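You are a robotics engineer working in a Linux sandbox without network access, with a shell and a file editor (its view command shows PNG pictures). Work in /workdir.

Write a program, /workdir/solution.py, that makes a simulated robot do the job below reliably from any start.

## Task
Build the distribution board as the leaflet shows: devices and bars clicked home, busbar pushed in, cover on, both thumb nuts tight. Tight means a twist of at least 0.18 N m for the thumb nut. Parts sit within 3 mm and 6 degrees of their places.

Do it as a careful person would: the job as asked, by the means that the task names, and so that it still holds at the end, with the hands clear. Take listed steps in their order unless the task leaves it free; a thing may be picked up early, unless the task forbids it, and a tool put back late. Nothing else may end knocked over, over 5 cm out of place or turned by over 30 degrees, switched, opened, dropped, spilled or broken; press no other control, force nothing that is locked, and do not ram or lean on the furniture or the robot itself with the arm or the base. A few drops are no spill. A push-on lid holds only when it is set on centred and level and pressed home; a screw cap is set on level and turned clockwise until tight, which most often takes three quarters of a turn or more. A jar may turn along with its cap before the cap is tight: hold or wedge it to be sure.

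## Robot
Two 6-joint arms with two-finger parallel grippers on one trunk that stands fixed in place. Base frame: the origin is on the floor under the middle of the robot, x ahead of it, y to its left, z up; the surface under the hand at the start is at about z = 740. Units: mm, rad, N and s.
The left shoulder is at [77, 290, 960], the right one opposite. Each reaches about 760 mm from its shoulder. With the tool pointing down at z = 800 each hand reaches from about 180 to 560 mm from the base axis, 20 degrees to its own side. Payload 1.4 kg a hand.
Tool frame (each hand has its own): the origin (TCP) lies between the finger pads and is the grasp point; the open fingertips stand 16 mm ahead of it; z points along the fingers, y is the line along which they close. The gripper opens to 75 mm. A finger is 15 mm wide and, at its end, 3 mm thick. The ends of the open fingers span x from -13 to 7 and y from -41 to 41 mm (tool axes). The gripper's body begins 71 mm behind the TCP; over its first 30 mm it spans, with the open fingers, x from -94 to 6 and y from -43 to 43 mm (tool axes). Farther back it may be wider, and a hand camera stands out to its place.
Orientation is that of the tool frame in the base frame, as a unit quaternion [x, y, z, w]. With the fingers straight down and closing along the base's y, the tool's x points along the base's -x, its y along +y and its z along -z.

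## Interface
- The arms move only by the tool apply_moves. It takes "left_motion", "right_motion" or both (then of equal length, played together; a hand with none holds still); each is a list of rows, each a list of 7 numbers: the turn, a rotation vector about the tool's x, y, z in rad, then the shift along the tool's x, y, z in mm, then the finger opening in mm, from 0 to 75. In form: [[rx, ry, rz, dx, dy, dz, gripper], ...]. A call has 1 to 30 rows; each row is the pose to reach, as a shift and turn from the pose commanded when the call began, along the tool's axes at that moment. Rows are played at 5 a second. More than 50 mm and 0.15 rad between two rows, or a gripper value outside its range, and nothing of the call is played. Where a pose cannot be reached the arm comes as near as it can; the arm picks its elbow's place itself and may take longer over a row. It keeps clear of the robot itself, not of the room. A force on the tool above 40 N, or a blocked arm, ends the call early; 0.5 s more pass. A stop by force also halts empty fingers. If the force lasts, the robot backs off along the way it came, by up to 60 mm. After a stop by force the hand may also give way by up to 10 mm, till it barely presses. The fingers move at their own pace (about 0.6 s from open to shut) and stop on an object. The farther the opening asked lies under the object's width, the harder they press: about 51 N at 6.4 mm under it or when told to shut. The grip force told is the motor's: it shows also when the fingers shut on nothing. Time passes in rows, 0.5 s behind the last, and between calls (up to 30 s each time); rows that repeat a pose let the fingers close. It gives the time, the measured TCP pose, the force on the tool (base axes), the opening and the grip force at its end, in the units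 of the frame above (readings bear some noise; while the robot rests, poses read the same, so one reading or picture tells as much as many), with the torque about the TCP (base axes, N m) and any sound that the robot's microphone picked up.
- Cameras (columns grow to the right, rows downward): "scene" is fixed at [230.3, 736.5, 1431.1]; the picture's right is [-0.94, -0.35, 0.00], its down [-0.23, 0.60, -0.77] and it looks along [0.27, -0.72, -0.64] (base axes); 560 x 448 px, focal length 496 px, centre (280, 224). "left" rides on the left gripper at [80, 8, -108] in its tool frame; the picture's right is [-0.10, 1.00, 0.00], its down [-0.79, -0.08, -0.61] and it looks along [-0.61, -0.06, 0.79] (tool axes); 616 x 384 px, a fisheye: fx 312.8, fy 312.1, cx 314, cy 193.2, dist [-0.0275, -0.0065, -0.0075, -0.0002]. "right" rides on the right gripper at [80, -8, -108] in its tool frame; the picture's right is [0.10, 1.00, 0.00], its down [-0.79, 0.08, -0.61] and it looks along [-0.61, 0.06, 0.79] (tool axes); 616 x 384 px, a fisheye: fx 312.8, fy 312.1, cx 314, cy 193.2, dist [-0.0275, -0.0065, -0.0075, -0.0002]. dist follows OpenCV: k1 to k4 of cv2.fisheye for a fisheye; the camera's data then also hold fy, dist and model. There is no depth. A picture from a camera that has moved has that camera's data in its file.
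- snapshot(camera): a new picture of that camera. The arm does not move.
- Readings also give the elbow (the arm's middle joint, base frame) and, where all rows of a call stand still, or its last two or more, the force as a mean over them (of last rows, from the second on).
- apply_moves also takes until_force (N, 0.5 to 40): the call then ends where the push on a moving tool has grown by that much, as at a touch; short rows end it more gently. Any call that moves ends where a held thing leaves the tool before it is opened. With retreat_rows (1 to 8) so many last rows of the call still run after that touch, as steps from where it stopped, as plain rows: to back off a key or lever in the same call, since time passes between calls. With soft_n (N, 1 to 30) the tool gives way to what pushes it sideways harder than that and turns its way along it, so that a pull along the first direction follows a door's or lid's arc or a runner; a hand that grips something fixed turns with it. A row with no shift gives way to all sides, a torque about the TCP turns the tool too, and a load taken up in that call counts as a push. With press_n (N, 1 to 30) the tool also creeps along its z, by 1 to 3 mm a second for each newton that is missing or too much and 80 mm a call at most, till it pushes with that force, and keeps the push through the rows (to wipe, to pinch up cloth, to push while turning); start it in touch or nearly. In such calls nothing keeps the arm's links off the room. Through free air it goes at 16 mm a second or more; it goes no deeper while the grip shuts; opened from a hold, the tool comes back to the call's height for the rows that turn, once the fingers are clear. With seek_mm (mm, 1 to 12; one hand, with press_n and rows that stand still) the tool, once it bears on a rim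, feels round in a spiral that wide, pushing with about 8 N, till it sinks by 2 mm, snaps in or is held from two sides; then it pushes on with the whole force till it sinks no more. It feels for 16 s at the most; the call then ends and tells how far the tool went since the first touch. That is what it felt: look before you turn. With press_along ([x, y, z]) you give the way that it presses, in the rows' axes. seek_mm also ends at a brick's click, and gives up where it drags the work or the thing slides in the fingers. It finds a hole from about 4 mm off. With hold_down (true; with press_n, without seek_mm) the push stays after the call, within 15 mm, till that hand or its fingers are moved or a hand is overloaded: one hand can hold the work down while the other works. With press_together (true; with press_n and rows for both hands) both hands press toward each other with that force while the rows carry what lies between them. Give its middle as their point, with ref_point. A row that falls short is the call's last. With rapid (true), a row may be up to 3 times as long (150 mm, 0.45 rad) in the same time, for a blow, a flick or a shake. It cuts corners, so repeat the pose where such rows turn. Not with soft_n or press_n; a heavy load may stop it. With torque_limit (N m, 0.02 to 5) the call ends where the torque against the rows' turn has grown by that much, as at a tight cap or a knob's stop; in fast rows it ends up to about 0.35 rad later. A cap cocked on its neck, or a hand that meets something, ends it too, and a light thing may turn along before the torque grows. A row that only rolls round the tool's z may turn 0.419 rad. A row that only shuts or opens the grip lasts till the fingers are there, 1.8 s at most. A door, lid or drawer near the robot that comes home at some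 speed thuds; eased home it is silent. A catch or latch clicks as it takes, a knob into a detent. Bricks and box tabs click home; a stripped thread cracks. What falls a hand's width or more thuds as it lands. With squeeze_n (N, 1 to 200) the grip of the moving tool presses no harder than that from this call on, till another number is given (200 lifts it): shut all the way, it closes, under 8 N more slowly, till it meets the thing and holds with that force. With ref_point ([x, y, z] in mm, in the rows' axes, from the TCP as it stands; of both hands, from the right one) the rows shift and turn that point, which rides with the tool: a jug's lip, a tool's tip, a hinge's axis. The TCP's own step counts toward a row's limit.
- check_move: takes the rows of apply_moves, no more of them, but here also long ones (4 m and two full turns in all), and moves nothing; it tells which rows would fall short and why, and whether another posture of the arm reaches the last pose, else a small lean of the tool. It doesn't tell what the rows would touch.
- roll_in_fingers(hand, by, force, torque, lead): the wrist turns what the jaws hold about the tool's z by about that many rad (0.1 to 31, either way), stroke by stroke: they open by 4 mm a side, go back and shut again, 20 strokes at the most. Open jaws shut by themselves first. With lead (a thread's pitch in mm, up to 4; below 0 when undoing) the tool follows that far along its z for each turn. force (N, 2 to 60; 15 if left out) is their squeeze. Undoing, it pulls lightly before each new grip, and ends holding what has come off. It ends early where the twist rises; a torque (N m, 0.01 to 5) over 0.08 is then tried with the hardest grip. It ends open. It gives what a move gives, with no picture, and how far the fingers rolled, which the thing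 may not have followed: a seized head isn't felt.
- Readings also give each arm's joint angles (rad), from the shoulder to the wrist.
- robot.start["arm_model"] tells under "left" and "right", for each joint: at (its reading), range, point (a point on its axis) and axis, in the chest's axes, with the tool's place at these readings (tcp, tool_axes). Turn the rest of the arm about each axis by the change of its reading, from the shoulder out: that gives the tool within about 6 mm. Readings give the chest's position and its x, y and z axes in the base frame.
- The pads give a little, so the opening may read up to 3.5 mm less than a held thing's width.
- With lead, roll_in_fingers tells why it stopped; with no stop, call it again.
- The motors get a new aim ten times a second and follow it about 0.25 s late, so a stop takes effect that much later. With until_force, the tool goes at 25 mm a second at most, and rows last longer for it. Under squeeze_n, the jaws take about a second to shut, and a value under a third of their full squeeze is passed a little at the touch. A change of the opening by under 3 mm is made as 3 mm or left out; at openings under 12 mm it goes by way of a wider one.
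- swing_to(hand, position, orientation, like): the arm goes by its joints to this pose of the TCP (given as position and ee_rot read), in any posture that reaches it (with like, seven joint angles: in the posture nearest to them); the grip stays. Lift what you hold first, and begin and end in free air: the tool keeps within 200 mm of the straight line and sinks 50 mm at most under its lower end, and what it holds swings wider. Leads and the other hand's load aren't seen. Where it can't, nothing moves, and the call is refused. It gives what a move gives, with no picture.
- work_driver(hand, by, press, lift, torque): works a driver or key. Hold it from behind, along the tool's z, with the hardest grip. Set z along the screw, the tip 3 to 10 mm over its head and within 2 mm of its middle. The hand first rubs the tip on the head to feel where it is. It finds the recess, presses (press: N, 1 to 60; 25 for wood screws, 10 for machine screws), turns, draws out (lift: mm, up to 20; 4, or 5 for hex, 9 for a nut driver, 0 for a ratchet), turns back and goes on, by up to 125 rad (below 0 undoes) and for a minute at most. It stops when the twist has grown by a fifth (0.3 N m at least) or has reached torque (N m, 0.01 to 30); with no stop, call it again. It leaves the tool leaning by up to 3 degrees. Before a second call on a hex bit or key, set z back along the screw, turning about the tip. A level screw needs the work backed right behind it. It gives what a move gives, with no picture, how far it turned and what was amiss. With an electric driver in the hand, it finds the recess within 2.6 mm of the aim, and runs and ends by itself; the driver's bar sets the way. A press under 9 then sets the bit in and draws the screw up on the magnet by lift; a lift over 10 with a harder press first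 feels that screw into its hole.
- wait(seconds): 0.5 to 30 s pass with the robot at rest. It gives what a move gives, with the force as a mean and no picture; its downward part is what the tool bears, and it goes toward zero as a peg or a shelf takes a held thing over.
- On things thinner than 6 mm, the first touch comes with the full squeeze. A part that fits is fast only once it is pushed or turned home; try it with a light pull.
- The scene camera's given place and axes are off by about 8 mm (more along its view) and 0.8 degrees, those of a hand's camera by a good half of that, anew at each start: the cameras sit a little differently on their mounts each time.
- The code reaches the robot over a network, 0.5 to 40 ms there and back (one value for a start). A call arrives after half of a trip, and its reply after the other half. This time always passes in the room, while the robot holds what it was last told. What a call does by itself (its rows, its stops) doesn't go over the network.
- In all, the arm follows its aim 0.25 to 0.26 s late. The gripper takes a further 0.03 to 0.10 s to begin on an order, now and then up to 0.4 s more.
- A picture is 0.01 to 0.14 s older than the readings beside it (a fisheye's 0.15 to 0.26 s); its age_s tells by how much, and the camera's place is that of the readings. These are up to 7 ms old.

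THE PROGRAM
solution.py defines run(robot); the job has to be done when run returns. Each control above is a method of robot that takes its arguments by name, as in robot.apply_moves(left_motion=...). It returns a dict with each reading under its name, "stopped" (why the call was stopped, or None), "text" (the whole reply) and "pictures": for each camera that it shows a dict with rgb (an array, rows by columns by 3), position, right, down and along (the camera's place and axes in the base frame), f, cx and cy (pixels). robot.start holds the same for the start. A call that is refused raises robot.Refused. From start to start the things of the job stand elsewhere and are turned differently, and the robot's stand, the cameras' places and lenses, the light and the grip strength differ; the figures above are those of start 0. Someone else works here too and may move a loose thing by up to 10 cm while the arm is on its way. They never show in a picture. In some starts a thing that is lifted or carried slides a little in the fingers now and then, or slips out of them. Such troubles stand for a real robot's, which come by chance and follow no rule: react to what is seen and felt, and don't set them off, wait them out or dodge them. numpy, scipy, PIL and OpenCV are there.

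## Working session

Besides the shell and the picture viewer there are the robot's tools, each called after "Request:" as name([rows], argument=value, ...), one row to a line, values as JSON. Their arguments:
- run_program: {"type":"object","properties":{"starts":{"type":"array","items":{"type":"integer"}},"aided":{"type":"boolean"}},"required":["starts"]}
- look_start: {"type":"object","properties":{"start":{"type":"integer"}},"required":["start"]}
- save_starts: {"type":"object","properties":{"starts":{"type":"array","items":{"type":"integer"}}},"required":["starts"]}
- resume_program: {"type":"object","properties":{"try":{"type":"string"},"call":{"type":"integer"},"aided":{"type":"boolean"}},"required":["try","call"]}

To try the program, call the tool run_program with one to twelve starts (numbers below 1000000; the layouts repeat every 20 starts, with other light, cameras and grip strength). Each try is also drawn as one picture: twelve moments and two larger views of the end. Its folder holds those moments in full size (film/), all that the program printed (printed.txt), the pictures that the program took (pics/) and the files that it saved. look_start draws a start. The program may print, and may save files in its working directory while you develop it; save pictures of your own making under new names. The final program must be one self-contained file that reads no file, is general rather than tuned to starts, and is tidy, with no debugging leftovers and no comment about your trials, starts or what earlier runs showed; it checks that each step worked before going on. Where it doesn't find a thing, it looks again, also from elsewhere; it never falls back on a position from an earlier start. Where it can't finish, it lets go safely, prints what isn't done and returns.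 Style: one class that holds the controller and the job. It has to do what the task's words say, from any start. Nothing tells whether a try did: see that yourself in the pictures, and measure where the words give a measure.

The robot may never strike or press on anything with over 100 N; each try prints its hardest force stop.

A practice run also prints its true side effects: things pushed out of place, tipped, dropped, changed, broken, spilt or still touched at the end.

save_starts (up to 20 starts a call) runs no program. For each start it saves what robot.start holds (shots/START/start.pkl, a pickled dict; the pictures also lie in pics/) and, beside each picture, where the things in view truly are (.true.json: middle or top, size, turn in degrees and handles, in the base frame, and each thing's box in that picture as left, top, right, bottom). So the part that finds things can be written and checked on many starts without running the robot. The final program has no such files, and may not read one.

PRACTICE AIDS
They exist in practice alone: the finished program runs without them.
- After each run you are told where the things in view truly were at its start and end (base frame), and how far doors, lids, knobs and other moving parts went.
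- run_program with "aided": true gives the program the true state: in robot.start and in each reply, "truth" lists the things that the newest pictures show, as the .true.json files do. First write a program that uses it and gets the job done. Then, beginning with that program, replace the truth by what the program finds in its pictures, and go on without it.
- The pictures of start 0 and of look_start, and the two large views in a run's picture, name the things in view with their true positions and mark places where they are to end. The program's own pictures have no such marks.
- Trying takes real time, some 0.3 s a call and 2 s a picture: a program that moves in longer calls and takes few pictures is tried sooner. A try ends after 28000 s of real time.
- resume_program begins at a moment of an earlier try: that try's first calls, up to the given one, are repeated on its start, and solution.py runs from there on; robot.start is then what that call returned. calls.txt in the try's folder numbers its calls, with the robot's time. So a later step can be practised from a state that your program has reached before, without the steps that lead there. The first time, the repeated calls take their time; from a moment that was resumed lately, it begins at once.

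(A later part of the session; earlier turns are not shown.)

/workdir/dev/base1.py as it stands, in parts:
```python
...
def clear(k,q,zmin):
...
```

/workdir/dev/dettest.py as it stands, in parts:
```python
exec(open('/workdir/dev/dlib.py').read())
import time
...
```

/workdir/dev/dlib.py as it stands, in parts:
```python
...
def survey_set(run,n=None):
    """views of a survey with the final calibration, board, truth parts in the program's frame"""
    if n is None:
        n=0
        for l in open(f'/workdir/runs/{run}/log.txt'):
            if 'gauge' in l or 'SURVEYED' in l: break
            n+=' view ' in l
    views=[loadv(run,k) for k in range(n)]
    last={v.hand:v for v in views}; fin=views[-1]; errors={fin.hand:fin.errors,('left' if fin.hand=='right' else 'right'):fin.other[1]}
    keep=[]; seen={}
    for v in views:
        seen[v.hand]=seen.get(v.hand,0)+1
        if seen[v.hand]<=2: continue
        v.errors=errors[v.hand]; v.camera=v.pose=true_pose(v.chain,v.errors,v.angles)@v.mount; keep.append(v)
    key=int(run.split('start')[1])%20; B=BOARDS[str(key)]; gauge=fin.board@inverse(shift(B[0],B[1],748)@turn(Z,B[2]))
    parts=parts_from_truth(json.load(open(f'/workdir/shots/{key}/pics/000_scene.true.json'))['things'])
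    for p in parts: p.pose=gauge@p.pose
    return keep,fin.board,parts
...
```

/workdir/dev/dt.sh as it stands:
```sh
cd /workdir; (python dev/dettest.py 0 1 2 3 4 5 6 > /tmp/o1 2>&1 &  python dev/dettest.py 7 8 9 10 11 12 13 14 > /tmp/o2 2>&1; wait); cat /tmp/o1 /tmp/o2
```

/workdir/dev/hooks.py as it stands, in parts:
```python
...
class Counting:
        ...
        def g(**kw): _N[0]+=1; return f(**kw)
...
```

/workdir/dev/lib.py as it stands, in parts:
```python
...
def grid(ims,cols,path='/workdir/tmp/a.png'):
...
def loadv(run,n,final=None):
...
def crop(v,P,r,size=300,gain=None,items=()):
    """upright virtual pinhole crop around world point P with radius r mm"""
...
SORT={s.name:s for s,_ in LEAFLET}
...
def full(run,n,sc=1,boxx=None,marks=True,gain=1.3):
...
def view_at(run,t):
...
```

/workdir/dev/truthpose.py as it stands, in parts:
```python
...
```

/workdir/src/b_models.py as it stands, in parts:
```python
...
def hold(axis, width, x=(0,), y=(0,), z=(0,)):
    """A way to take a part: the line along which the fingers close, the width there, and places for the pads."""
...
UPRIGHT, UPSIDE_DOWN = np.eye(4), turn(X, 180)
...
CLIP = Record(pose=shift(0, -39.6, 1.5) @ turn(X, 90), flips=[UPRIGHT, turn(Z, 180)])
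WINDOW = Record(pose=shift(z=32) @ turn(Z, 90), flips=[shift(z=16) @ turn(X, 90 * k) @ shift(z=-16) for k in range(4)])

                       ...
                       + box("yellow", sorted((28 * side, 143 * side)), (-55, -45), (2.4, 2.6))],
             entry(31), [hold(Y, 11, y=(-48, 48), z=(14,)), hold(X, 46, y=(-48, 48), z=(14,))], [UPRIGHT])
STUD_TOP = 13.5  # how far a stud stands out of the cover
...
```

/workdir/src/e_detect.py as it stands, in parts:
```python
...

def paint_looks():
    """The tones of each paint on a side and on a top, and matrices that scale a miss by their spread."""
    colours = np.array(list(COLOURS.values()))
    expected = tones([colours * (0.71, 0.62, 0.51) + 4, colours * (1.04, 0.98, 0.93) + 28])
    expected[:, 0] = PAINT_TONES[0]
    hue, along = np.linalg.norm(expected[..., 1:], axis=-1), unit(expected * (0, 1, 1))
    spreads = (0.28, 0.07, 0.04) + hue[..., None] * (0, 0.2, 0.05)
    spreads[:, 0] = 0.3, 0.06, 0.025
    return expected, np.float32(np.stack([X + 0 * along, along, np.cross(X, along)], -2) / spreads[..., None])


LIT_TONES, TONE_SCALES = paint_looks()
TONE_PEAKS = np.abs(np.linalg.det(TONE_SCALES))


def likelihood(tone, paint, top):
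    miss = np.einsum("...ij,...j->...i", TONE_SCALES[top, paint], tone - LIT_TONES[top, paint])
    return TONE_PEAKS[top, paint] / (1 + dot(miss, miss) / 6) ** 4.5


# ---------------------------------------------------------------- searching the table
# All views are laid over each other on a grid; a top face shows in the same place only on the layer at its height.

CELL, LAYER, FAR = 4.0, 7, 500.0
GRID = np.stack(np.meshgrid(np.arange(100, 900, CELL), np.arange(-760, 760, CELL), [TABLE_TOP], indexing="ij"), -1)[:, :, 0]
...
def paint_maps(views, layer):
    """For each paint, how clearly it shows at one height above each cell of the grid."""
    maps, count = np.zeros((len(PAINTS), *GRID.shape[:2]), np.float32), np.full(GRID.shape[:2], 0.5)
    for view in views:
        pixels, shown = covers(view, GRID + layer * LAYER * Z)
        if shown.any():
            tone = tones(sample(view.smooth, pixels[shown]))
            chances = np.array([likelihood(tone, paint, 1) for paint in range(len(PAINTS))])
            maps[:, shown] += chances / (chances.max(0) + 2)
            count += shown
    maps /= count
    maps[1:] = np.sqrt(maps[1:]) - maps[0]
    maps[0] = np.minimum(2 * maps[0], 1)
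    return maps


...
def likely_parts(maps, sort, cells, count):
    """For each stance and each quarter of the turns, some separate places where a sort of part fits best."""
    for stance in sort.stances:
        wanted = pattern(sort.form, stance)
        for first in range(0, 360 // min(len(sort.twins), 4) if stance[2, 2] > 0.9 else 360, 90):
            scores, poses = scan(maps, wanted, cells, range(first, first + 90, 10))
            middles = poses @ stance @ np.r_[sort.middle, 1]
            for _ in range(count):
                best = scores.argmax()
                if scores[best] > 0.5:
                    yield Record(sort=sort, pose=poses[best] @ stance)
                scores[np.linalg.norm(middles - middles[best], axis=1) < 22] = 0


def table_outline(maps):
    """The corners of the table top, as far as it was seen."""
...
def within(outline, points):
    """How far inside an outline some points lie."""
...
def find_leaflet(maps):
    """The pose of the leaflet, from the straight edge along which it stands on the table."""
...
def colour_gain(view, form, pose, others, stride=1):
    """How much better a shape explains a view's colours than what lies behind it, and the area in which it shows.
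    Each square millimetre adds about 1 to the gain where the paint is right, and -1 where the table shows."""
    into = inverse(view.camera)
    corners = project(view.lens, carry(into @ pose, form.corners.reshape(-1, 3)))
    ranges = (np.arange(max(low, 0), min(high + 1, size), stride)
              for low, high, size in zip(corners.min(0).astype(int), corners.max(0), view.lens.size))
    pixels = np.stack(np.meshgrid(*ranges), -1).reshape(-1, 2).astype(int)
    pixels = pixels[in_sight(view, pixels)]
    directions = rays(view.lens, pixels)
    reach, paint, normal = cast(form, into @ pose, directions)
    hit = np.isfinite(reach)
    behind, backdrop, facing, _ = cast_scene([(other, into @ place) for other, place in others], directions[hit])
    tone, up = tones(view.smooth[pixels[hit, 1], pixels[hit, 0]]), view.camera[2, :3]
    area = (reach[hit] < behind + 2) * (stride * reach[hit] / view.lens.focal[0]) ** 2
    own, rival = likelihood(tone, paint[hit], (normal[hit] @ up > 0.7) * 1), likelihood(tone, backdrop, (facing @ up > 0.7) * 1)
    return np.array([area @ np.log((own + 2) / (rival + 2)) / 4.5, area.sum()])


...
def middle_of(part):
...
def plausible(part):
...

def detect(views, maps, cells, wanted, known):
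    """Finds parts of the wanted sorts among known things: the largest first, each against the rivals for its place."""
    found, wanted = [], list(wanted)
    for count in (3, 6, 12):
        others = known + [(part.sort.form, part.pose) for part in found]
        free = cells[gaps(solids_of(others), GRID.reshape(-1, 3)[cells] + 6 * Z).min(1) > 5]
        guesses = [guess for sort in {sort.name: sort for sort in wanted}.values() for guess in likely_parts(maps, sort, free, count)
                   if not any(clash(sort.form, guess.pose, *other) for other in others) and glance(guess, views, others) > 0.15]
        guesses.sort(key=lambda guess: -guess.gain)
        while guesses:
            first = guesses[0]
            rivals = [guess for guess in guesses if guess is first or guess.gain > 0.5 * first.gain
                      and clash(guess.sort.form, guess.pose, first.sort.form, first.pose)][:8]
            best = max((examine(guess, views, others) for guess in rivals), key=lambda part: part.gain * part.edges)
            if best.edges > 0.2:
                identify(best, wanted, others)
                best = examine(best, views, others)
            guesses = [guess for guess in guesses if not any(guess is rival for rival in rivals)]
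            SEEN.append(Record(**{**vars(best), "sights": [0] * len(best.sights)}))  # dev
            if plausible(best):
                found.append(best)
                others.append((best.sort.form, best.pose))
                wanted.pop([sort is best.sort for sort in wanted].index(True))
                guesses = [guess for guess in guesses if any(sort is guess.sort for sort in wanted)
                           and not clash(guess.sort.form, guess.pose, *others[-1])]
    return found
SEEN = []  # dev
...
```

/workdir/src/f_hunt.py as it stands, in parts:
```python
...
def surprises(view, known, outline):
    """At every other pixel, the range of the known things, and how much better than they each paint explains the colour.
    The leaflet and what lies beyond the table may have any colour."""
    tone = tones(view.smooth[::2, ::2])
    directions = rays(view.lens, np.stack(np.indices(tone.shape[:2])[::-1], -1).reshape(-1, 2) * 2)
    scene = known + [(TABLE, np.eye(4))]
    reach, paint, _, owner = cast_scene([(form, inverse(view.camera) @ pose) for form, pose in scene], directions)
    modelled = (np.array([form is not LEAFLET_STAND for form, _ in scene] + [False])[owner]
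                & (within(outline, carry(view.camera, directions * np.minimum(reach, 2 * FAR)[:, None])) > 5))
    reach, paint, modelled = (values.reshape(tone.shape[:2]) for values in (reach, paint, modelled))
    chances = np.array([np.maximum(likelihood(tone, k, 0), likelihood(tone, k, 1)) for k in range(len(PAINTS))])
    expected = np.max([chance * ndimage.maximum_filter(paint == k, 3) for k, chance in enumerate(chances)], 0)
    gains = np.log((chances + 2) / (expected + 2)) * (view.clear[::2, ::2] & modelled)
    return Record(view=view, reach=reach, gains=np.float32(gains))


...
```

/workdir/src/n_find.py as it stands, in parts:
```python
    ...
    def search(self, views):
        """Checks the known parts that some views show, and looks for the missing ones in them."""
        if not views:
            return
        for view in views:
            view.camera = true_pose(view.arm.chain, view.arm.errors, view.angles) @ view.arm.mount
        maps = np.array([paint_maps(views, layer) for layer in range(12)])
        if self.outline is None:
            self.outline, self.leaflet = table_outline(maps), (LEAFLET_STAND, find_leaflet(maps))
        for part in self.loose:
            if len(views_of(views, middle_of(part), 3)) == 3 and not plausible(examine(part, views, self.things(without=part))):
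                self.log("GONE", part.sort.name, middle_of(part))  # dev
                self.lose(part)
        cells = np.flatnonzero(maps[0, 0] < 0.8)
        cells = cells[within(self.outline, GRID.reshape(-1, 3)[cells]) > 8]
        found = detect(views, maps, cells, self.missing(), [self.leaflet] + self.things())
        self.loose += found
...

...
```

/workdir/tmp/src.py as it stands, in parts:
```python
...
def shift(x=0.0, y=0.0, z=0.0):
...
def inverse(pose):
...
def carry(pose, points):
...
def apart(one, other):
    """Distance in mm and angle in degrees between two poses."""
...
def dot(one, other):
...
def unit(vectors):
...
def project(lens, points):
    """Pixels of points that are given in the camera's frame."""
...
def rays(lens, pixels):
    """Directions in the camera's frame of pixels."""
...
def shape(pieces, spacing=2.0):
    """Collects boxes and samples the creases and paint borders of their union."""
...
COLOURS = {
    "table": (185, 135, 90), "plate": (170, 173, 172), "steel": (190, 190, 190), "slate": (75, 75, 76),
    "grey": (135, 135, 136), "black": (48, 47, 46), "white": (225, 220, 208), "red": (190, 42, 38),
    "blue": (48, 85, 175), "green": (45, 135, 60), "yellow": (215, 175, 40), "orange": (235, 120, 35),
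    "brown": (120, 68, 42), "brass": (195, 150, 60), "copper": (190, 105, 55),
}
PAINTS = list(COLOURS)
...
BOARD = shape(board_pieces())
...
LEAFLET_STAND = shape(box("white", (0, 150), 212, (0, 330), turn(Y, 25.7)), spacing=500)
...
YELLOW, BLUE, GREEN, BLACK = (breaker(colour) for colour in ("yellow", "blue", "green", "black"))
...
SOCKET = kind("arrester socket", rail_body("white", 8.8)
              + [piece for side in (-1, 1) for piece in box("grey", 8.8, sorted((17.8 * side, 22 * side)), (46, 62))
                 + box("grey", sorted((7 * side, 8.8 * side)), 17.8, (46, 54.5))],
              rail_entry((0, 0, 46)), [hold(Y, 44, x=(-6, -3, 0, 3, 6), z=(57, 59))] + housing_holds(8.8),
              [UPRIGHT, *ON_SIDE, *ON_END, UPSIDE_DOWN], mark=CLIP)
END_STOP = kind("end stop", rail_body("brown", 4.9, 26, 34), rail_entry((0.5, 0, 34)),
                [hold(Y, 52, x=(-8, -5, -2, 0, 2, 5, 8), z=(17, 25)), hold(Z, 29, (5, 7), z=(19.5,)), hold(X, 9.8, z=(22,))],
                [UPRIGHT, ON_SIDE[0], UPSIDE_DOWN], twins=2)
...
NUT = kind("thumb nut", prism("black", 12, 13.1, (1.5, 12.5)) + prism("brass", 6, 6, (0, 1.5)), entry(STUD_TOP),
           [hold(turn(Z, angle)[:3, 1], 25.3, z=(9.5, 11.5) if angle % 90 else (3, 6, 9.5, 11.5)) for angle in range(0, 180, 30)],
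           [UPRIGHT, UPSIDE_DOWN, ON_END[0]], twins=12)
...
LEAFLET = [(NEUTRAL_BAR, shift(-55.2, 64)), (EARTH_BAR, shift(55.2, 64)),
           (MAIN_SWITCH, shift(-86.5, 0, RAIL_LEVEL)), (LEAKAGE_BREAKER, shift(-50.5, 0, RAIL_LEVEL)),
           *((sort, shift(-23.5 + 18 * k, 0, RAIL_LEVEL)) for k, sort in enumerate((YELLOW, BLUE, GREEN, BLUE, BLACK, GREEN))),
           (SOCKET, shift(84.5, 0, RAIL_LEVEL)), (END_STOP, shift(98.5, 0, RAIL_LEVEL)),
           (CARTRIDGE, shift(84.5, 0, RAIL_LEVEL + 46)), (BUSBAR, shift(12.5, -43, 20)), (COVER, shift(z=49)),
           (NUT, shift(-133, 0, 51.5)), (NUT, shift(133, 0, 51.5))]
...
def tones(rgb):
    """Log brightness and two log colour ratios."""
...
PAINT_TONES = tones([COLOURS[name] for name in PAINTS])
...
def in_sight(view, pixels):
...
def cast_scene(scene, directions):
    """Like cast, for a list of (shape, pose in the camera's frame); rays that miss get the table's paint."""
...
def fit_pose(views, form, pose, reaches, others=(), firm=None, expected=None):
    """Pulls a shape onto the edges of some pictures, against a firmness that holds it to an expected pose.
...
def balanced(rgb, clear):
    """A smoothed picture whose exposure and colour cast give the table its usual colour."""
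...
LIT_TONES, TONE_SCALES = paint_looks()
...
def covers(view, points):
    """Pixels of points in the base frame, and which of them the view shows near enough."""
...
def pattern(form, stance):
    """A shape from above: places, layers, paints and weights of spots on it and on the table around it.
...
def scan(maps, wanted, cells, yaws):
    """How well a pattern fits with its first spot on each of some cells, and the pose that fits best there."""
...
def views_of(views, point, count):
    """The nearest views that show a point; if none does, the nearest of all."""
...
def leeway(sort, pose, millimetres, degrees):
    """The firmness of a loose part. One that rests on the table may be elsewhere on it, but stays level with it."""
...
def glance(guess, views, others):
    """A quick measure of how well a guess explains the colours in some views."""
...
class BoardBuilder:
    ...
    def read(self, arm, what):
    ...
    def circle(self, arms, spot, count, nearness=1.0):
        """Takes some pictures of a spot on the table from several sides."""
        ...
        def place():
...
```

View /workdir/runs/032_start232/film.png

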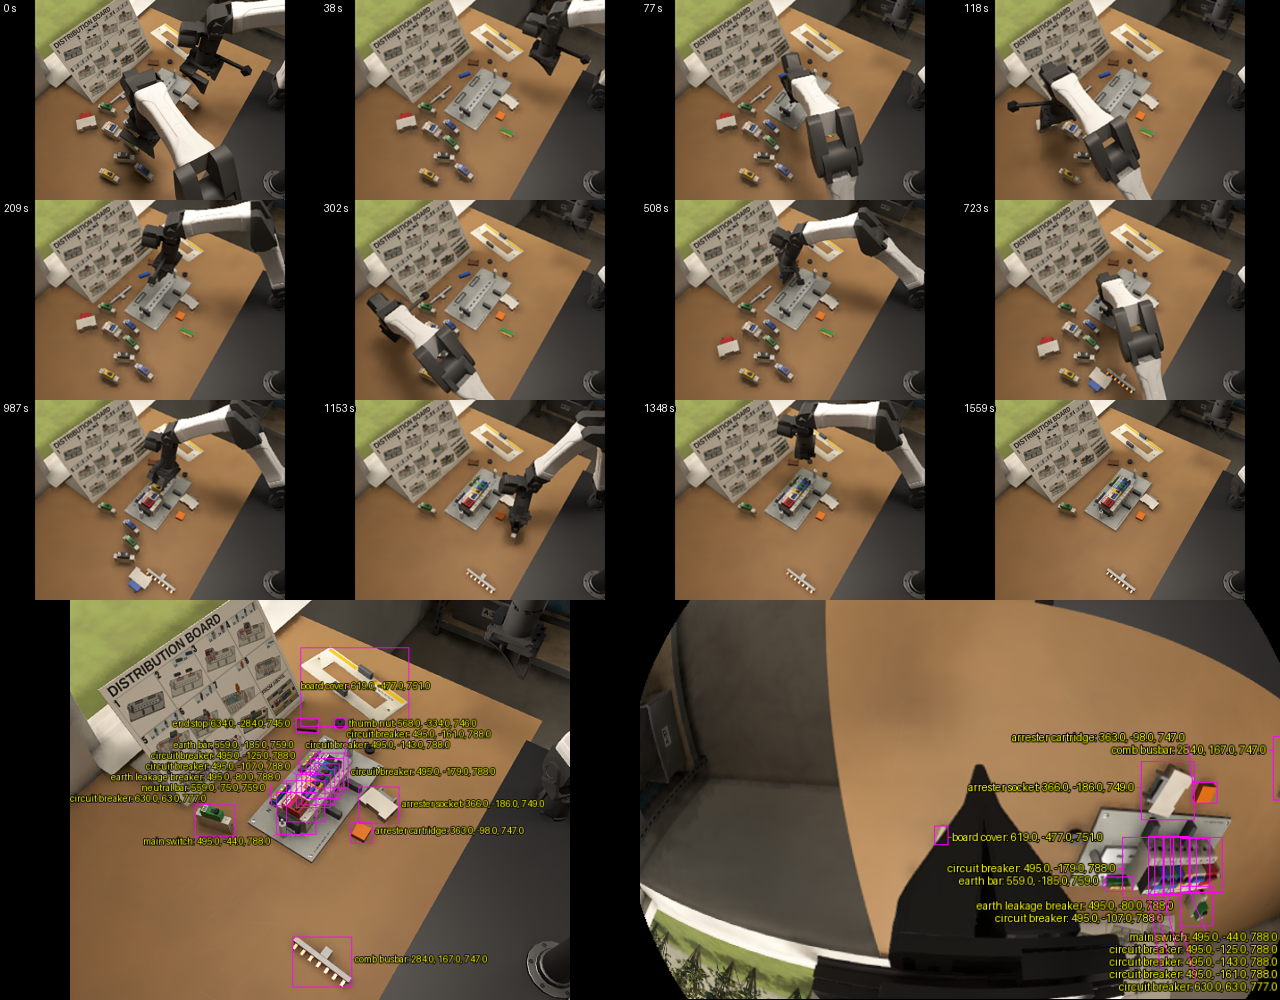

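```bash
cd /workdir; grep -E "FOUND|mount|board " runs/032_start232/log.txt | head -36 | cut -c1-120; cat > /tmp/t.py <<'E'
exec(open('/workdir/dev/lib.py').read())
run='032_start232'
n1=view_at(run,1239.8); views=[loadv(run,n) for n in range(n1-6,n1+1)]
n1=view_at(run,118.8); views2=[loadv(run,n) for n in range(2,n1+1)]
P=np.array([632,84,777.]);Q=np.array([340,201,777.])
ims=[crop(v,P,70,220,gain=1.3) for v in views[:6]]+[crop(v,Q,70,220,gain=1.3) for v in views_of(views2,Q,6)]
grid(ims,6)
E
python /tmp/t.py
```

```text
11.7 mount right 0.83 [-5.33 -2.68  8.92  0.19  0.11  0.13]
14.8 board right 0 0.72 [ 486.28 -148.94  740.2 ]
17.1 board right 0 0.64 [ 513.29 -122.26  746.94]
19.8 board right 0 0.68 [ 516.03 -121.51  751.13]
26.7 board right 0 0.74 [ 511.74 -117.13  748.03]
30.0 board right 0 0.75 [ 512.34 -118.99  747.96]
32.7 board right 0 0.71 [ 511.37 -118.14  747.55]
71.0 mount left 0.87 [-5.55 -2.47  6.85  0.15  0.18 -0.42]
74.7 board left 0 0.72 [ 503.99 -150.08  758.25]
77.8 board left 0 0.68 [ 504.47 -117.    749.74]
81.1 board left 0 0.68 [ 503.98 -113.74  749.02]
85.0 board left 0 0.78 [ 503.83 -113.54  748.56]
91.2 board left 0 0.73 [ 504.03 -114.66  748.11]
118.7 FOUND cover [ 640.67 -457.09  751.25] [0. 0. 1.] 0.67 1.02
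118.7 FOUND main switch [667.62 174.47 757.7 ] [1. 0. 0.] 0.60 0.69
118.7 FOUND arrester socket [ 376.3  -174.42  748.8 ] [1. 0. 0.] 0.67 0.96
118.7 FOUND earth leakage breaker [546.12 146.14 777.5 ] [0. 0. 1.] 0.54 0.67
118.7 FOUND green breaker [449.11 143.62 777.5 ] [0. 0. 1.] 0.57 0.48
118.7 FOUND black breaker [433.26 202.97 777.5 ] [0. 0. 1.] 0.57 0.58
118.7 FOUND busbar [643.18 -16.31 747.  ] [0. 0. 1.] 0.73 0.73
118.7 FOUND yellow breaker [432.05 286.31 777.5 ] [0. 0. 1.] 0.60 0.38
118.7 FOUND end stop [ 649.24 -263.26  744.9 ] [1. 0. 0.] 0.51 0.69
118.7 FOUND blue breaker [495.02  90.2  777.5 ] [0. 0. 1.] 0.63 0.55
118.7 FOUND green breaker [631.78  86.37 777.5 ] [0. 0. 1.] 0.58 0.37
118.7 FOUND arrester cartridge [368.88 -86.72 746.3 ] [1. 0. 0.] 0.70 0.57
118.7 FOUND neutral bar [ 637.52 -174.53  747.  ] [0. 1. 0.] 0.57 0.52
118.7 FOUND earth bar [305.58 -36.18 747.  ] [0. 1. 0.] 0.60 0.45
118.7 FOUND thumb nut [ 585.07 -315.6   746.25] [0. 0. 1.] 0.57 0.52
118.7 FOUND thumb nut [ 479.18 -290.02  746.25] [0. 0. 1.] 0.59 0.43
366.0 FOUND main switch [581.53 248.32 757.7 ] [1. 0. 0.] 0.74 0.50
405.8 FOUND green breaker [448.76 143.87 777.5 ] [0. 0. 1.] 0.64 0.30
658.1 FOUND blue breaker [343.48 236.36 748.8 ] [1. 0. 0.] 0.65 0.78
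658.1 FOUND green breaker [640.89  90.95 778.  ] [ 0. -1.  0.] 0.31 0.18
658.1 FOUND neutral bar [301.07  75.03 750.75] [0. 0. 1.] 0.62 0.26
679.5 local board 0.66 667.50 [-0.4   4.89  3.16  0.71 -0.01  0.12]
695.3 local board 0.59 763.00 [ 0.5   7.19  3.5   0.75  0.09 -0.05]
```

View /workdir/tmp/a.png

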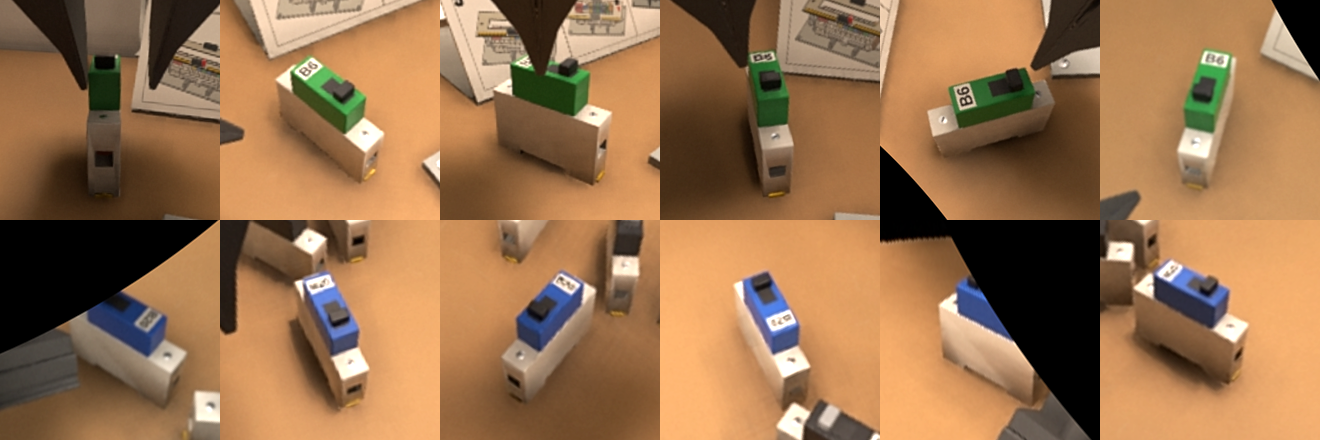

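```bash
cd /workdir; cat > /tmp/t.py <<'E'
exec(open('/workdir/dev/dlib.py').read())
def tones_of(views,items,board):
    out=[]
    for v in views:
        into=inverse(v.camera)
        for i,(sort,pose) in enumerate(items):
            m=carry(pose,sort.middle)
            if not covers(v,m)[1] or np.linalg.norm(v.camera[:3,3]-m)>330: continue
            others=[(BOARD,board)]+[(s.form,p) for j,(s,p) in enumerate(items) if j!=i]
            f=fit_pose([v],sort.form,pose,(8,5,3,2),others,leeway(sort,pose,6,6),pose)
            if f.score<0.45: continue
            c=project(v.lens,carry(into@f.pose,sort.form.corners.reshape(-1,3)))
            px=np.stack(np.meshgrid(*(np.arange(max(l,0),min(h,s),3) for l,h,s in zip(c.min(0).astype(int),c.max(0),v.lens.size))),-1).reshape(-1,2).astype(int); px=px[in_sight(v,px)]
            if not len(px): continue
            r,paint,nor,own=cast_scene([(sort.form,into@f.pose)]+[(a,into@b) for a,b in others],rays(v.lens,px))
            k=own==0; out.append(np.c_[paint[k],nor[k]@v.camera[2,:3],v.smooth[px[k,1],px[k,0]]])
    return np.vstack(out)
D={}
for run in ['032_start232','032_start220','032_start225','032_start231','031_start207','031_start203','031_start211']:
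    n=0
    for l in open(f'/workdir/runs/{run}/log.txt'):
        if 'SURVEYED' in l: break
        n+=' view ' in l
    nxt=loadv(run,n+3); views=[loadv(run,k) for k in range(2,n,2)]; views=[v for v in views if v.opening<5]
    for v in views: v.smooth=balanced(v.rgb,v.clear)
    D[run]=d=tones_of(views,[(SORT[k],p) for k,p in nxt.loose],nxt.board)
    for name in ('white',):
      for top in (0,1):
        t=tones(d[(d[:,0]==PAINTS.index(name))&((d[:,1]>0.7)==top),2:])
        print(run,name,top,len(t),np.percentile(t,[10,50,90],0).T.round(2).tolist())
print(LIT_TONES[:,PAINTS.index('white')],PAINT_TONES[0])
pickle.dump(D,open('tmp/tones.pkl','wb'))
import numpy as np
im=np.full((500,1000,3),255,np.uint8)
for c,run in zip([(255,0,0),(0,160,0),(0,0,255)],['032_start232','032_start220','031_start207']):
    d=D[run]; t=tones(d[(d[:,0]==PAINTS.index('white'))&(d[:,1]<0.7),2:])[::8]
    for a in t:
        cv2.circle(im,(int(100+a[1]*400),int(500-(a[0]-3.5)*230)),1,c,-1); cv2.circle(im,(int(600+a[1]*400),int(450-a[2]*400)),1,c,-1)
for a in (PAINT_TONES[0],*LIT_TONES[:,PAINTS.index('white')]):
    cv2.circle(im,(int(100+a[1]*400),int(500-(a[0]-3.5)*230)),6,(0,0,0),2); cv2.circle(im,(int(600+a[1]*400),int(450-a[2]*400)),6,(0,0,0),2)
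cv2.imwrite('tmp/a.png',im[...,::-1])
E
python /tmp/t.py
```

```text
032_start232 white 0 880 [[4.55, 4.87, 5.17], [0.29, 0.4, 0.55], [0.3, 0.41, 0.55]]
032_start232 white 1 1553 [[5.31, 5.63, 5.8], [0.12, 0.17, 0.28], [0.14, 0.18, 0.31]]
032_start220 white 0 1235 [[4.72, 5.13, 5.36], [0.2, 0.27, 0.38], [0.19, 0.25, 0.35]]
032_start220 white 1 2004 [[5.31, 5.59, 5.68], [0.12, 0.15, 0.17], [0.11, 0.13, 0.15]]
032_start225 white 0 1018 [[4.57, 5.0, 5.37], [0.19, 0.26, 0.4], [0.19, 0.25, 0.41]]
032_start225 white 1 1405 [[5.18, 5.46, 5.73], [0.09, 0.12, 0.17], [0.09, 0.1, 0.18]]
032_start231 white 0 1236 [[4.38, 4.93, 5.29], [0.2, 0.3, 0.46], [0.21, 0.3, 0.45]]
032_start231 white 1 2880 [[5.35, 5.53, 5.68], [0.11, 0.14, 0.2], [0.11, 0.14, 0.22]]
031_start207 white 0 808 [[4.74, 5.07, 5.33], [0.18, 0.26, 0.41], [0.17, 0.25, 0.41]]
031_start207 white 1 1245 [[5.28, 5.54, 5.76], [0.11, 0.14, 0.17], [0.11, 0.13, 0.16]]
031_start203 white 0 521 [[4.61, 5.07, 5.4], [0.15, 0.22, 0.38], [0.16, 0.2, 0.38]]
031_start203 white 1 1846 [[5.37, 5.54, 5.81], [0.1, 0.13, 0.15], [0.1, 0.12, 0.15]]
031_start211 white 0 853 [[4.38, 4.89, 5.32], [0.22, 0.35, 0.55], [0.18, 0.32, 0.53]]
031_start211 white 1 2966 [[5.38, 5.57, 5.7], [0.11, 0.16, 0.34], [0.11, 0.14, 0.29]]
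[[5.01 0.28 0.35]
 [5.54 0.14 0.15]] [4.98 0.58 0.61]
```

View /workdir/tmp/a.png

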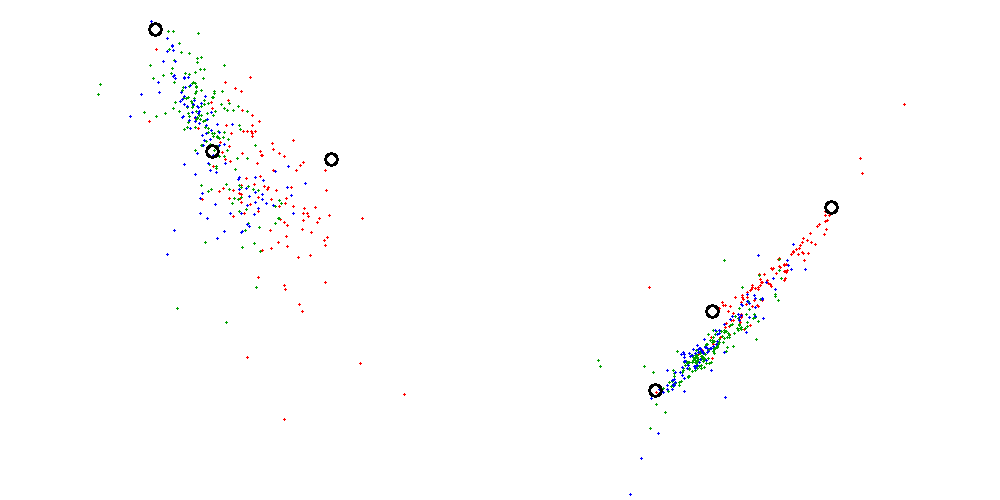

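```bash
cd /workdir; python - <<'E'
p='src/e_detect.py'; s=open(p).read()
a=s.index("def paint_looks"); b=s.index("# ---------------------------------------------------------------- searching the table")
s=s[:a]+'''def paint_looks():
    """The tones of each paint where only the table lights it, in mixed light and in full light,
    and matrices that scale a miss by their spread."""
    colours = np.array(list(COLOURS.values()))
    expected = tones([colours * (0.57, 0.44, 0.34) + 2, colours * (0.71, 0.63, 0.55) + 4, colours * (1.04, 0.98, 0.93) + 28])
    expected[:, 0] = PAINT_TONES[0]
    along = unit(expected * (0, 1, 1))
    spreads = (0.28, 0.08, 0.04) + np.linalg.norm(PAINT_TONES[:, 1:], axis=1)[:, None] * (0, 0.2, 0.05)
    spreads[0] = 0.3, 0.06, 0.025
    return expected, np.float32(np.stack([X + 0 * along, along, np.cross(X, along)], -2) / spreads[..., None])


LIT_TONES, TONE_SCALES = paint_looks()
TONE_PEAKS = np.abs(np.linalg.det(TONE_SCALES))
SHADE, MIXED, FULL = range(3)


def likelihood(tone, paint, *lights):
    """How likely tones are for paints, in the best of some lights."""
    misses = (np.einsum("...ij,...j->...i", TONE_SCALES[light, paint], tone - LIT_TONES[light, paint]) for light in lights)
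    return TONE_PEAKS[FULL, paint] / (1 + np.min([dot(miss, miss) for miss in misses], 0) / 6) ** 4.5


'''+s[b:]
s=s.replace("likelihood(tone, paint, 1) for paint","likelihood(tone, paint, FULL) for paint")
s=s.replace('''    own, rival = likelihood(tone, paint[hit], (normal[hit] @ up > 0.7) * 1), likelihood(tone, backdrop, (facing @ up > 0.7) * 1)
''','''    own, rival = (likelihood(tone, paints, MIXED, np.where(normals @ up > 0.7, FULL, SHADE))
                  for paints, normals in ((paint[hit], normal[hit]), (backdrop, facing)))
''')
open(p,'w').write(s)
p='src/f_hunt.py'; s=open(p).read()
s=s.replace("np.maximum(likelihood(tone, k, 0), likelihood(tone, k, 1))","likelihood(tone, k, SHADE, MIXED, FULL)")
open(p,'w').write(s)
E
cat > dev/dettest2.py <<'E'
# detection on the first survey of full runs; compares with the layout's truth
exec(open('/workdir/dev/dlib.py').read())
import time
for run in sys.argv[1:]:
    n=0
    for l in open(f'/workdir/runs/{run}/log.txt'):
        if 'SURVEYED' in l: break
        n+=' view ' in l
    views,board,T=survey_set(run,n)
    for v in views: v.smooth=balanced(v.rgb,v.clear)
    maps=np.array([paint_maps(views,l) for l in range(12)]); t1=time.time(); SEEN.clear()
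    out=table_outline(maps); leaf=find_leaflet(maps)
    G=GRID.reshape(-1,3); cells=np.flatnonzero(maps[0,0].ravel()<0.8); cells=cells[within(out,G[cells])>8]
    known=[(BOARD,board),(LEAFLET_STAND,leaf)]
    found=detect(views,maps,cells,[s for s,_ in LEAFLET],known); txt=[]
    for b in SEEN:
        tp=min(T,key=lambda p:np.linalg.norm(middle_of(p)-middle_of(b))); d=np.linalg.norm(middle_of(tp)-middle_of(b)); ang=min(apart(tp.pose@w,b.pose)[1] for w in tp.sort.twins)
        good=plausible(b); right=b.sort is NUT and b.edges>0.45 or tp.sort is b.sort and d<14 and ang<8
        if good!=right or (good and (b.edges<0.4 or b.colours<0.3)) or (not good and b.edges>0.25 and b.colours>0.1):
            txt.append('\n  %-22s'%b.sort.name+' %s g %.0f col %.2f edges %.2f n%d '%(middle_of(b)[:2].round(),b.gain,b.colours,b.edges,len(b.sights))+('OK' if right else '?? %s %.0f %.0f'%(tp.sort.name,d,ang))+('' if good else ' REJECT'))
    print(run,len(found),len(SEEN),'%.0f s'%(time.time()-t1),'min col %.2f'%min(p.colours for p in found),*txt,flush=True)
E
export OMP_NUM_THREADS=1; (python dev/dettest2.py 032_start232 032_start220 031_start211 030_start105 029_start102 > /tmp/o1 2>&1 &  python dev/dettest2.py 032_start225 032_start231 031_start207 031_start203 030_start116 > /tmp/o2 2>&1; wait); cat /tmp/o1 /tmp/o2 | cut -c1-200
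```

```text
032_start232 16 16 13 s min col 0.46 
  arrester socket        [ 376. -174.] g 3749 col 1.07 edges 0.67 n8 ?? arrester socket 6 27 
  end stop               [ 649. -263.] g 961 col 0.66 edges 0.51 n8 ?? end stop 6 180
032_start220 17 17 13 s min col 0.35 
  arrester socket        [ 341. -410.] g 4354 col 1.13 edges 0.68 n8 ?? arrester socket 5 28 
  end stop               [ 241. -192.] g 731 col 0.49 edges 0.55 n8 ?? end stop 4 180
031_start211 17 17 13 s min col 0.23 
  arrester socket        [421. -85.] g 3675 col 1.07 edges 0.66 n8 ?? arrester socket 4 28 
  end stop               [388.  59.] g 668 col 0.46 edges 0.49 n8 ?? end stop 4 179 
  arrester cartridge     [ 456. -329.] g 252 col 0.23 edges 0.63 n8 OK
030_start105 17 19 12 s min col 0.39 
  cover                  [ 531. -506.] g 18464 col 0.94 edges 0.66 n4 ?? cover 17 1 
  end stop               [ 294. -391.] g 963 col 0.62 edges 0.50 n8 ?? end stop 17 179 
  arrester socket        [ 705. -324.] g 2906 col 0.87 edges 0.54 n8 ?? arrester socket 14 28
029_start102 17 19 15 s min col 0.33 
  arrester socket        [299. -27.] g 3637 col 1.06 edges 0.65 n8 ?? arrester socket 1 28 
  end stop               [386. -43.] g 847 col 0.59 edges 0.39 n8 ?? end stop 2 180
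032_start225 17 18 12 s min col 0.32 
  cover                  [ 530. -505.] g 16768 col 0.87 edges 0.62 n4 ?? cover 18 1 
  arrester socket        [ 704. -329.] g 2473 col 0.71 edges 0.48 n5 ?? arrester socket 17 28 
  end stop               [ 295. -388.] g 844 col 0.54 edges 0.50 n8 ?? end stop 15 179
032_start231 17 17 13 s min col 0.40 
  arrester socket        [422. -87.] g 3787 col 1.18 edges 0.73 n8 ?? arrester socket 4 28 
  end stop               [390.  58.] g 812 col 0.55 edges 0.62 n8 ?? end stop 4 180
031_start207 17 18 13 s min col 0.40 
  arrester socket        [ 328. -177.] g 3835 col 1.14 edges 0.65 n8 ?? arrester socket 3 29 
  end stop               [323. -95.] g 895 col 0.59 edges 0.51 n8 ?? end stop 3 179
031_start203 17 18 14 s min col 0.39 
  arrester socket        [318. -92.] g 3622 col 1.16 edges 0.68 n8 ?? arrester socket 4 28 
  end stop               [ 612. -280.] g 758 col 0.53 edges 0.47 n8 ?? end stop 0 180
030_start116 17 17 13 s min col 0.44 
  arrester socket        [ 597. -228.] g 2804 col 0.94 edges 0.71 n8 ?? arrester socket 3 29 
  end stop               [ 218. -119.] g 596 col 0.44 edges 0.60 n8 ?? end stop 1 179
```

```bash
cd /workdir; cat > /tmp/t.py <<'E'
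exec(open('/workdir/dev/dlib.py').read())
run='032_start232'; n=0
for l in open(f'/workdir/runs/{run}/log.txt'):
    if 'SURVEYED' in l: break
    n+=' view ' in l
views,board,T=survey_set(run,n)
for v in views: v.smooth=balanced(v.rgb,v.clear)
maps=np.array([paint_maps(views,l) for l in range(12)])
G=GRID.reshape(-1,3); out=table_outline(maps)
for Q in ((340,201),(495,90),(631,86)):
    d=np.linalg.norm(G[:,:2]-Q,axis=1); cells=np.flatnonzero(d<12); print('table',maps[0,0].ravel()[cells].round(2).min(),maps[0,0].ravel()[cells].round(2).max(), sum(covers(v,np.array([*Q,800.]))[1] for v in views))
    sort=BLUE if Q[0]<600 else GREEN
    sc,po=scan(maps,pattern(sort.form,sort.stances[0]),cells,range(0,360,10)); g=Record(sort=sort,pose=po[sc.argmax()]); print(sc.max(),g.pose[:2,3],glance(g,views,[(BOARD,board)]))
im=np.hstack([np.clip(maps[0,0]*255,0,255)[20:160,150:300],np.clip(maps[10,PAINTS.index('blue')]*255,0,255)[20:160,150:300],np.clip(maps[7,PAINTS.index('white')]*255,0,255)[20:160,150:300]]).astype(np.uint8)
cv2.imwrite('tmp/a.png',cv2.resize(im,None,fx=3,fy=3,interpolation=0))
E
python /tmp/t.py
```

```text
table 0.68 1.0 12
0.5834573217930118 [365.41 198.  ] 0.271127148178632
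table 0.07 1.0 11
0.7898558366938356 [476.08  95.01] 0.15062076684425368
table 0.34 1.0 11
0.7328964050661917 [611.54  82.49] -0.06862631125247687
```

```bash
cd /workdir; python - <<'E'
p='src/e_detect.py'; s=open(p).read()
s=s.replace('''        wanted = pattern(sort.form, stance)
        for first in range(0, 360 // min(len(sort.twins), 4) if stance[2, 2] > 0.9 else 360, 90):
            scores, poses = scan(maps, wanted, cells, range(first, first + 90, 10))
''','''        wanted = pattern(sort.form, stance)
        covered = cells[maps[wanted.layers[0], 0].take(cells) < 0.8]
        for first in range(0, 360 // min(len(sort.twins), 4) if stance[2, 2] > 0.9 else 360, 90) if len(covered) else ():
            scores, poses = scan(maps, wanted, covered, range(first, first + 90, 10))
''')
s=s.replace('''def detect(views, maps, cells, wanted, known):
    """Finds parts of the wanted sorts among known things: the largest first, each against the rivals for its place."""
    found, wanted = [], list(wanted)
''','''def detect(views, maps, outline, wanted, known):
    """Finds parts of the wanted sorts among known things: the largest first, each against the rivals for its place."""
    found, wanted = [], list(wanted)
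    cells = np.flatnonzero((maps[:, 0].min(0) < 0.8) & (within(outline, GRID) > 8))
''')
open(p,'w').write(s)
p='src/n_find.py'; s=open(p).read()
s=s.replace('''        cells = np.flatnonzero(maps[0, 0] < 0.8)
        cells = cells[within(self.outline, GRID.reshape(-1, 3)[cells]) > 8]
''','').replace("detect(views, maps, cells,","detect(views, maps, self.outline,")
open(p,'w').write(s)
for p in ('dev/dettest.py','dev/dettest2.py'):
    s=open(p).read().replace("detect(views,maps,cells,","detect(views,maps,out,").replace("and d<14 and ang<8","and d<20 and (ang<8 or b.sort in (SOCKET,END_STOP))")
    open(p,'w').write(s)
E
export OMP_NUM_THREADS=1; (python dev/dettest2.py 032_start232 032_start220 031_start211 032_start225 032_start231 031_start207 031_start203 031_start200 > /tmp/o1 2>&1 &  python dev/dettest.py 0 1 2 3 4 5 6 7 8 9 10 > /tmp/o2 2>&1; wait); cat /tmp/o1 /tmp/o2 | cut -c1-200
```

```text
032_start232 15 23 30 s min col 0.46
032_start220 12 39 31 s min col 0.35
031_start211 15 15 21 s min col 0.23 
  arrester cartridge     [ 456. -329.] g 252 col 0.23 edges 0.63 n8 OK
032_start225 15 50 22 s min col 0.29 
  thumb nut              [ 515. -317.] g 158 col 0.29 edges 0.40 n8 ?? thumb nut 162 180
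032_start231 15 19 23 s min col 0.40
031_start207 11 52 29 s min col 0.40
031_start203 15 33 20 s min col 0.37
031_start200 13 23 22 s min col 0.37
030_start101 16 19 18 s ['socket 0.28']
029_start102 13 28 38 s ['socket 0.07', 'tridge 0.31'] 
  end stop               [386. -43.] g 847 col 0.59 edges 0.39 n8 OK 
  thumb nut              [415. 277.] g 262 col 0.49 edges 0.23 n8 ?? black breaker 42 82 REJECT 
  black breaker          [473. 264.] g 1753 col 0.45 edges 0.23 n8 ?? green breaker 38 90 REJECT 
  black breaker          [473. 262.] g 1687 col 0.44 edges 0.22 n8 ?? green breaker 37 90 REJECT
029_start103 15 30 24 s ['socket 0.23'] 
  blue breaker           [647.  41.] g 685 col 0.31 edges 0.23 n8 ?? blue breaker 1 90 REJECT
029_start104 15 32 25 s ['socket 0.28']
030_start105 15 37 28 s ['socket 0.27'] 
  arrester socket        [ 696. -318.] g 2164 col 0.63 edges 0.29 n8 ?? arrester socket 15 180 REJECT
030_start106 14 28 24 s ['socket 0.22']
030_start108 16 50 24 s ['socket 0.10']
030_start109 16 19 20 s ['socket 0.43']
030_start112 13 73 60 s ['socket 0.08']
030_start114 16 32 20 s ['switch 0.27', 'socket 0.06']
030_start116 16 26 16 s ['socket 0.01']
```

```bash
cd /workdir; cat > /tmp/t.py <<'E'
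exec(open('/workdir/dev/dlib.py').read())
run='032_start220'; n=0
for l in open(f'/workdir/runs/{run}/log.txt'):
    if 'SURVEYED' in l: break
    n+=' view ' in l
views,board,T=survey_set(run,n)
for v in views: v.smooth=balanced(v.rgb,v.clear)
maps=np.array([paint_maps(views,l) for l in range(12)])
G=GRID.reshape(-1,3); out=table_outline(maps)
w=pattern(BLUE.form,BLUE.stances[0]); print(w.layers[:5],w.paints[:5],w.spots[0])
cells=np.flatnonzero((maps[:, 0].min(0) < 0.8) & (within(out, GRID) > 8)); cov=cells[maps[w.layers[0],0].take(cells)<0.8]; print(len(cells),len(cov))
sc,po=scan(maps,w,cov,range(0,360,10)); S=np.zeros(G.shape[0]); S[cov]=sc
for k in sc.argsort()[::-1][:200:20]: print(sc[k],po[k][:2,3])
im=np.vstack([np.clip(maps[0,0]*255,0,255),np.clip(maps[7,0]*255,0,255),np.clip(S.reshape(GRID.shape[:2])*255,0,255)]).astype(np.uint8)
cv2.imwrite('tmp/a.png',cv2.resize(im,None,fx=1.6,fy=1.6,interpolation=0))
E
python /tmp/t.py
```

```text
[ 7  7 10  7 10] [6 6 8 6 5] [ -0.8 -30.    0. ]
26754 16059
1.0336561502517774 [164.8 350. ]
1.0169174407472374 [164.8 334. ]
1.0098330841334684 [160.8 366. ]
1.002583861385465 [160.8 370. ]
0.9984342463379684 [163.58 365.68]
0.9933394157399869 [159.2 370. ]
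0.9907194248903777 [155.2 354. ]
0.9881265611813806 [ 178.   -314.59]
0.9858875634847882 [ 171.2 -278. ]
0.9850045103471182 [ 180.8 -350. ]
```

```bash
cd /workdir; python - <<'E'
p='src/e_detect.py'; s=open(p).read()
s=s.replace("cells = np.flatnonzero((maps[:, 0].min(0) < 0.8) & (within(outline, GRID) > 8))","cells = np.flatnonzero((ndimage.minimum_filter(maps[0, 0], 3) < 0.8) & (within(outline, GRID) > 14))")
s=s.replace('''            maps[:, shown] += chances / (chances.max(0) + 2)
''','''            maps[:, shown] += chances / (np.maximum(chances.max(0), likelihood(tone, PAINTS.index("white"), SHADE, MIXED)) + 2)
''')
open(p,'w').write(s)
E
rm tmp/maps_*.npy
export OMP_NUM_THREADS=1; (python dev/dettest2.py 032_start232 032_start220 031_start211 032_start225 032_start231 031_start207 031_start203 031_start200 > /tmp/o1 2>&1 &  python dev/dettest.py 0 1 2 3 4 5 6 7 8 9 10 > /tmp/o2 2>&1; wait); cat /tmp/o1 /tmp/o2 | cut -c1-200
```

```text
032_start232 17 17 12 s min col 0.46
032_start220 17 17 12 s min col 0.35
031_start211 17 17 13 s min col 0.23 
  arrester cartridge     [ 456. -329.] g 252 col 0.23 edges 0.63 n8 OK
032_start225 16 16 13 s min col 0.32 
  cover                  [ 530. -505.] g 15204 col 0.79 edges 0.62 n4 ?? cover 17 179
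032_start231 17 17 12 s min col 0.40
031_start207 17 23 12 s min col 0.40
031_start203 17 19 13 s min col 0.39
031_start200 17 17 15 s min col 0.37
030_start101 17 18 13 s ['socket 0.28']
029_start102 17 17 12 s ['socket 0.07', 'tridge 0.31'] 
  end stop               [386. -43.] g 847 col 0.59 edges 0.39 n8 OK
029_start103 17 18 15 s ['socket 0.23']
029_start104 17 17 14 s ['socket 0.28']
030_start105 17 17 11 s ['socket 0.27']
030_start106 17 17 13 s ['socket 0.22']
030_start108 17 34 17 s ['socket 0.10']
030_start109 17 17 14 s ['socket 0.43']
030_start112 17 19 15 s ['socket 0.08']
030_start114 17 17 13 s ['switch 0.27', 'socket 0.06']
030_start116 17 17 15 s ['socket 0.01']
```

```bash
cd /workdir; python - <<'E'
p='src/b_models.py'; s=open(p).read()
s=s.replace('''WINDOW = Record(''','''STRIPE = Record(pose=shift(60, -50, 2.5), flips=CLIP.flips)
WINDOW = Record(''').replace("hold(X, 46, y=(-48, 48), z=(14,))], [UPRIGHT])","hold(X, 46, y=(-48, 48), z=(14,))], [UPRIGHT], mark=STRIPE)")
open(p,'w').write(s)
E
cat > /tmp/t.py <<'E'
exec(open('/workdir/dev/dlib.py').read())
run='032_start225'; n=0
for l in open(f'/workdir/runs/{run}/log.txt'):
    if 'SURVEYED' in l: break
    n+=' view ' in l
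views,board,T=survey_set(run,n)
for v in views: v.smooth=balanced(v.rgb,v.clear)
maps=np.array([paint_maps(views,l) for l in range(12)])
G=GRID.reshape(-1,3); out=table_outline(maps); leaf=find_leaflet(maps); print(leaf[:2,3],leaf[:2,0])
found=detect(views,maps,out,[s for s,_ in LEAFLET],[(BOARD,board),(LEAFLET_STAND,leaf)])
print([(p.sort.name,middle_of(p).round()) for p in found if middle_of(p)[1]<-250])
im=np.dstack([np.clip(maps[0,0]*255,0,255)]*3).astype(np.uint8); im=cv2.resize(im,None,fx=3,fy=3,interpolation=0)
px=lambda P:np.int32((np.asarray(P)[...,:2]-(100,-760))[...,::-1]/4*3)
cv2.polylines(im,[px(out)],True,(0,0,255)); cv2.polylines(im,[px(carry(leaf,[(0,-212,0),(0,212,0)]))],True,(255,0,0))
for p in found: cv2.circle(im,tuple(map(int,px(middle_of(p)))),3,(0,255,0),-1)
cv2.imwrite('tmp/a.png',im)
E
python /tmp/t.py
```

```text
[687.98 -36.35] [ 1.   -0.09]
[('cover', array([ 530., -505.,  751.])), ('end stop', array([ 295., -388.,  745.])), ('thumb nut', array([ 514., -316.,  746.]))]
```

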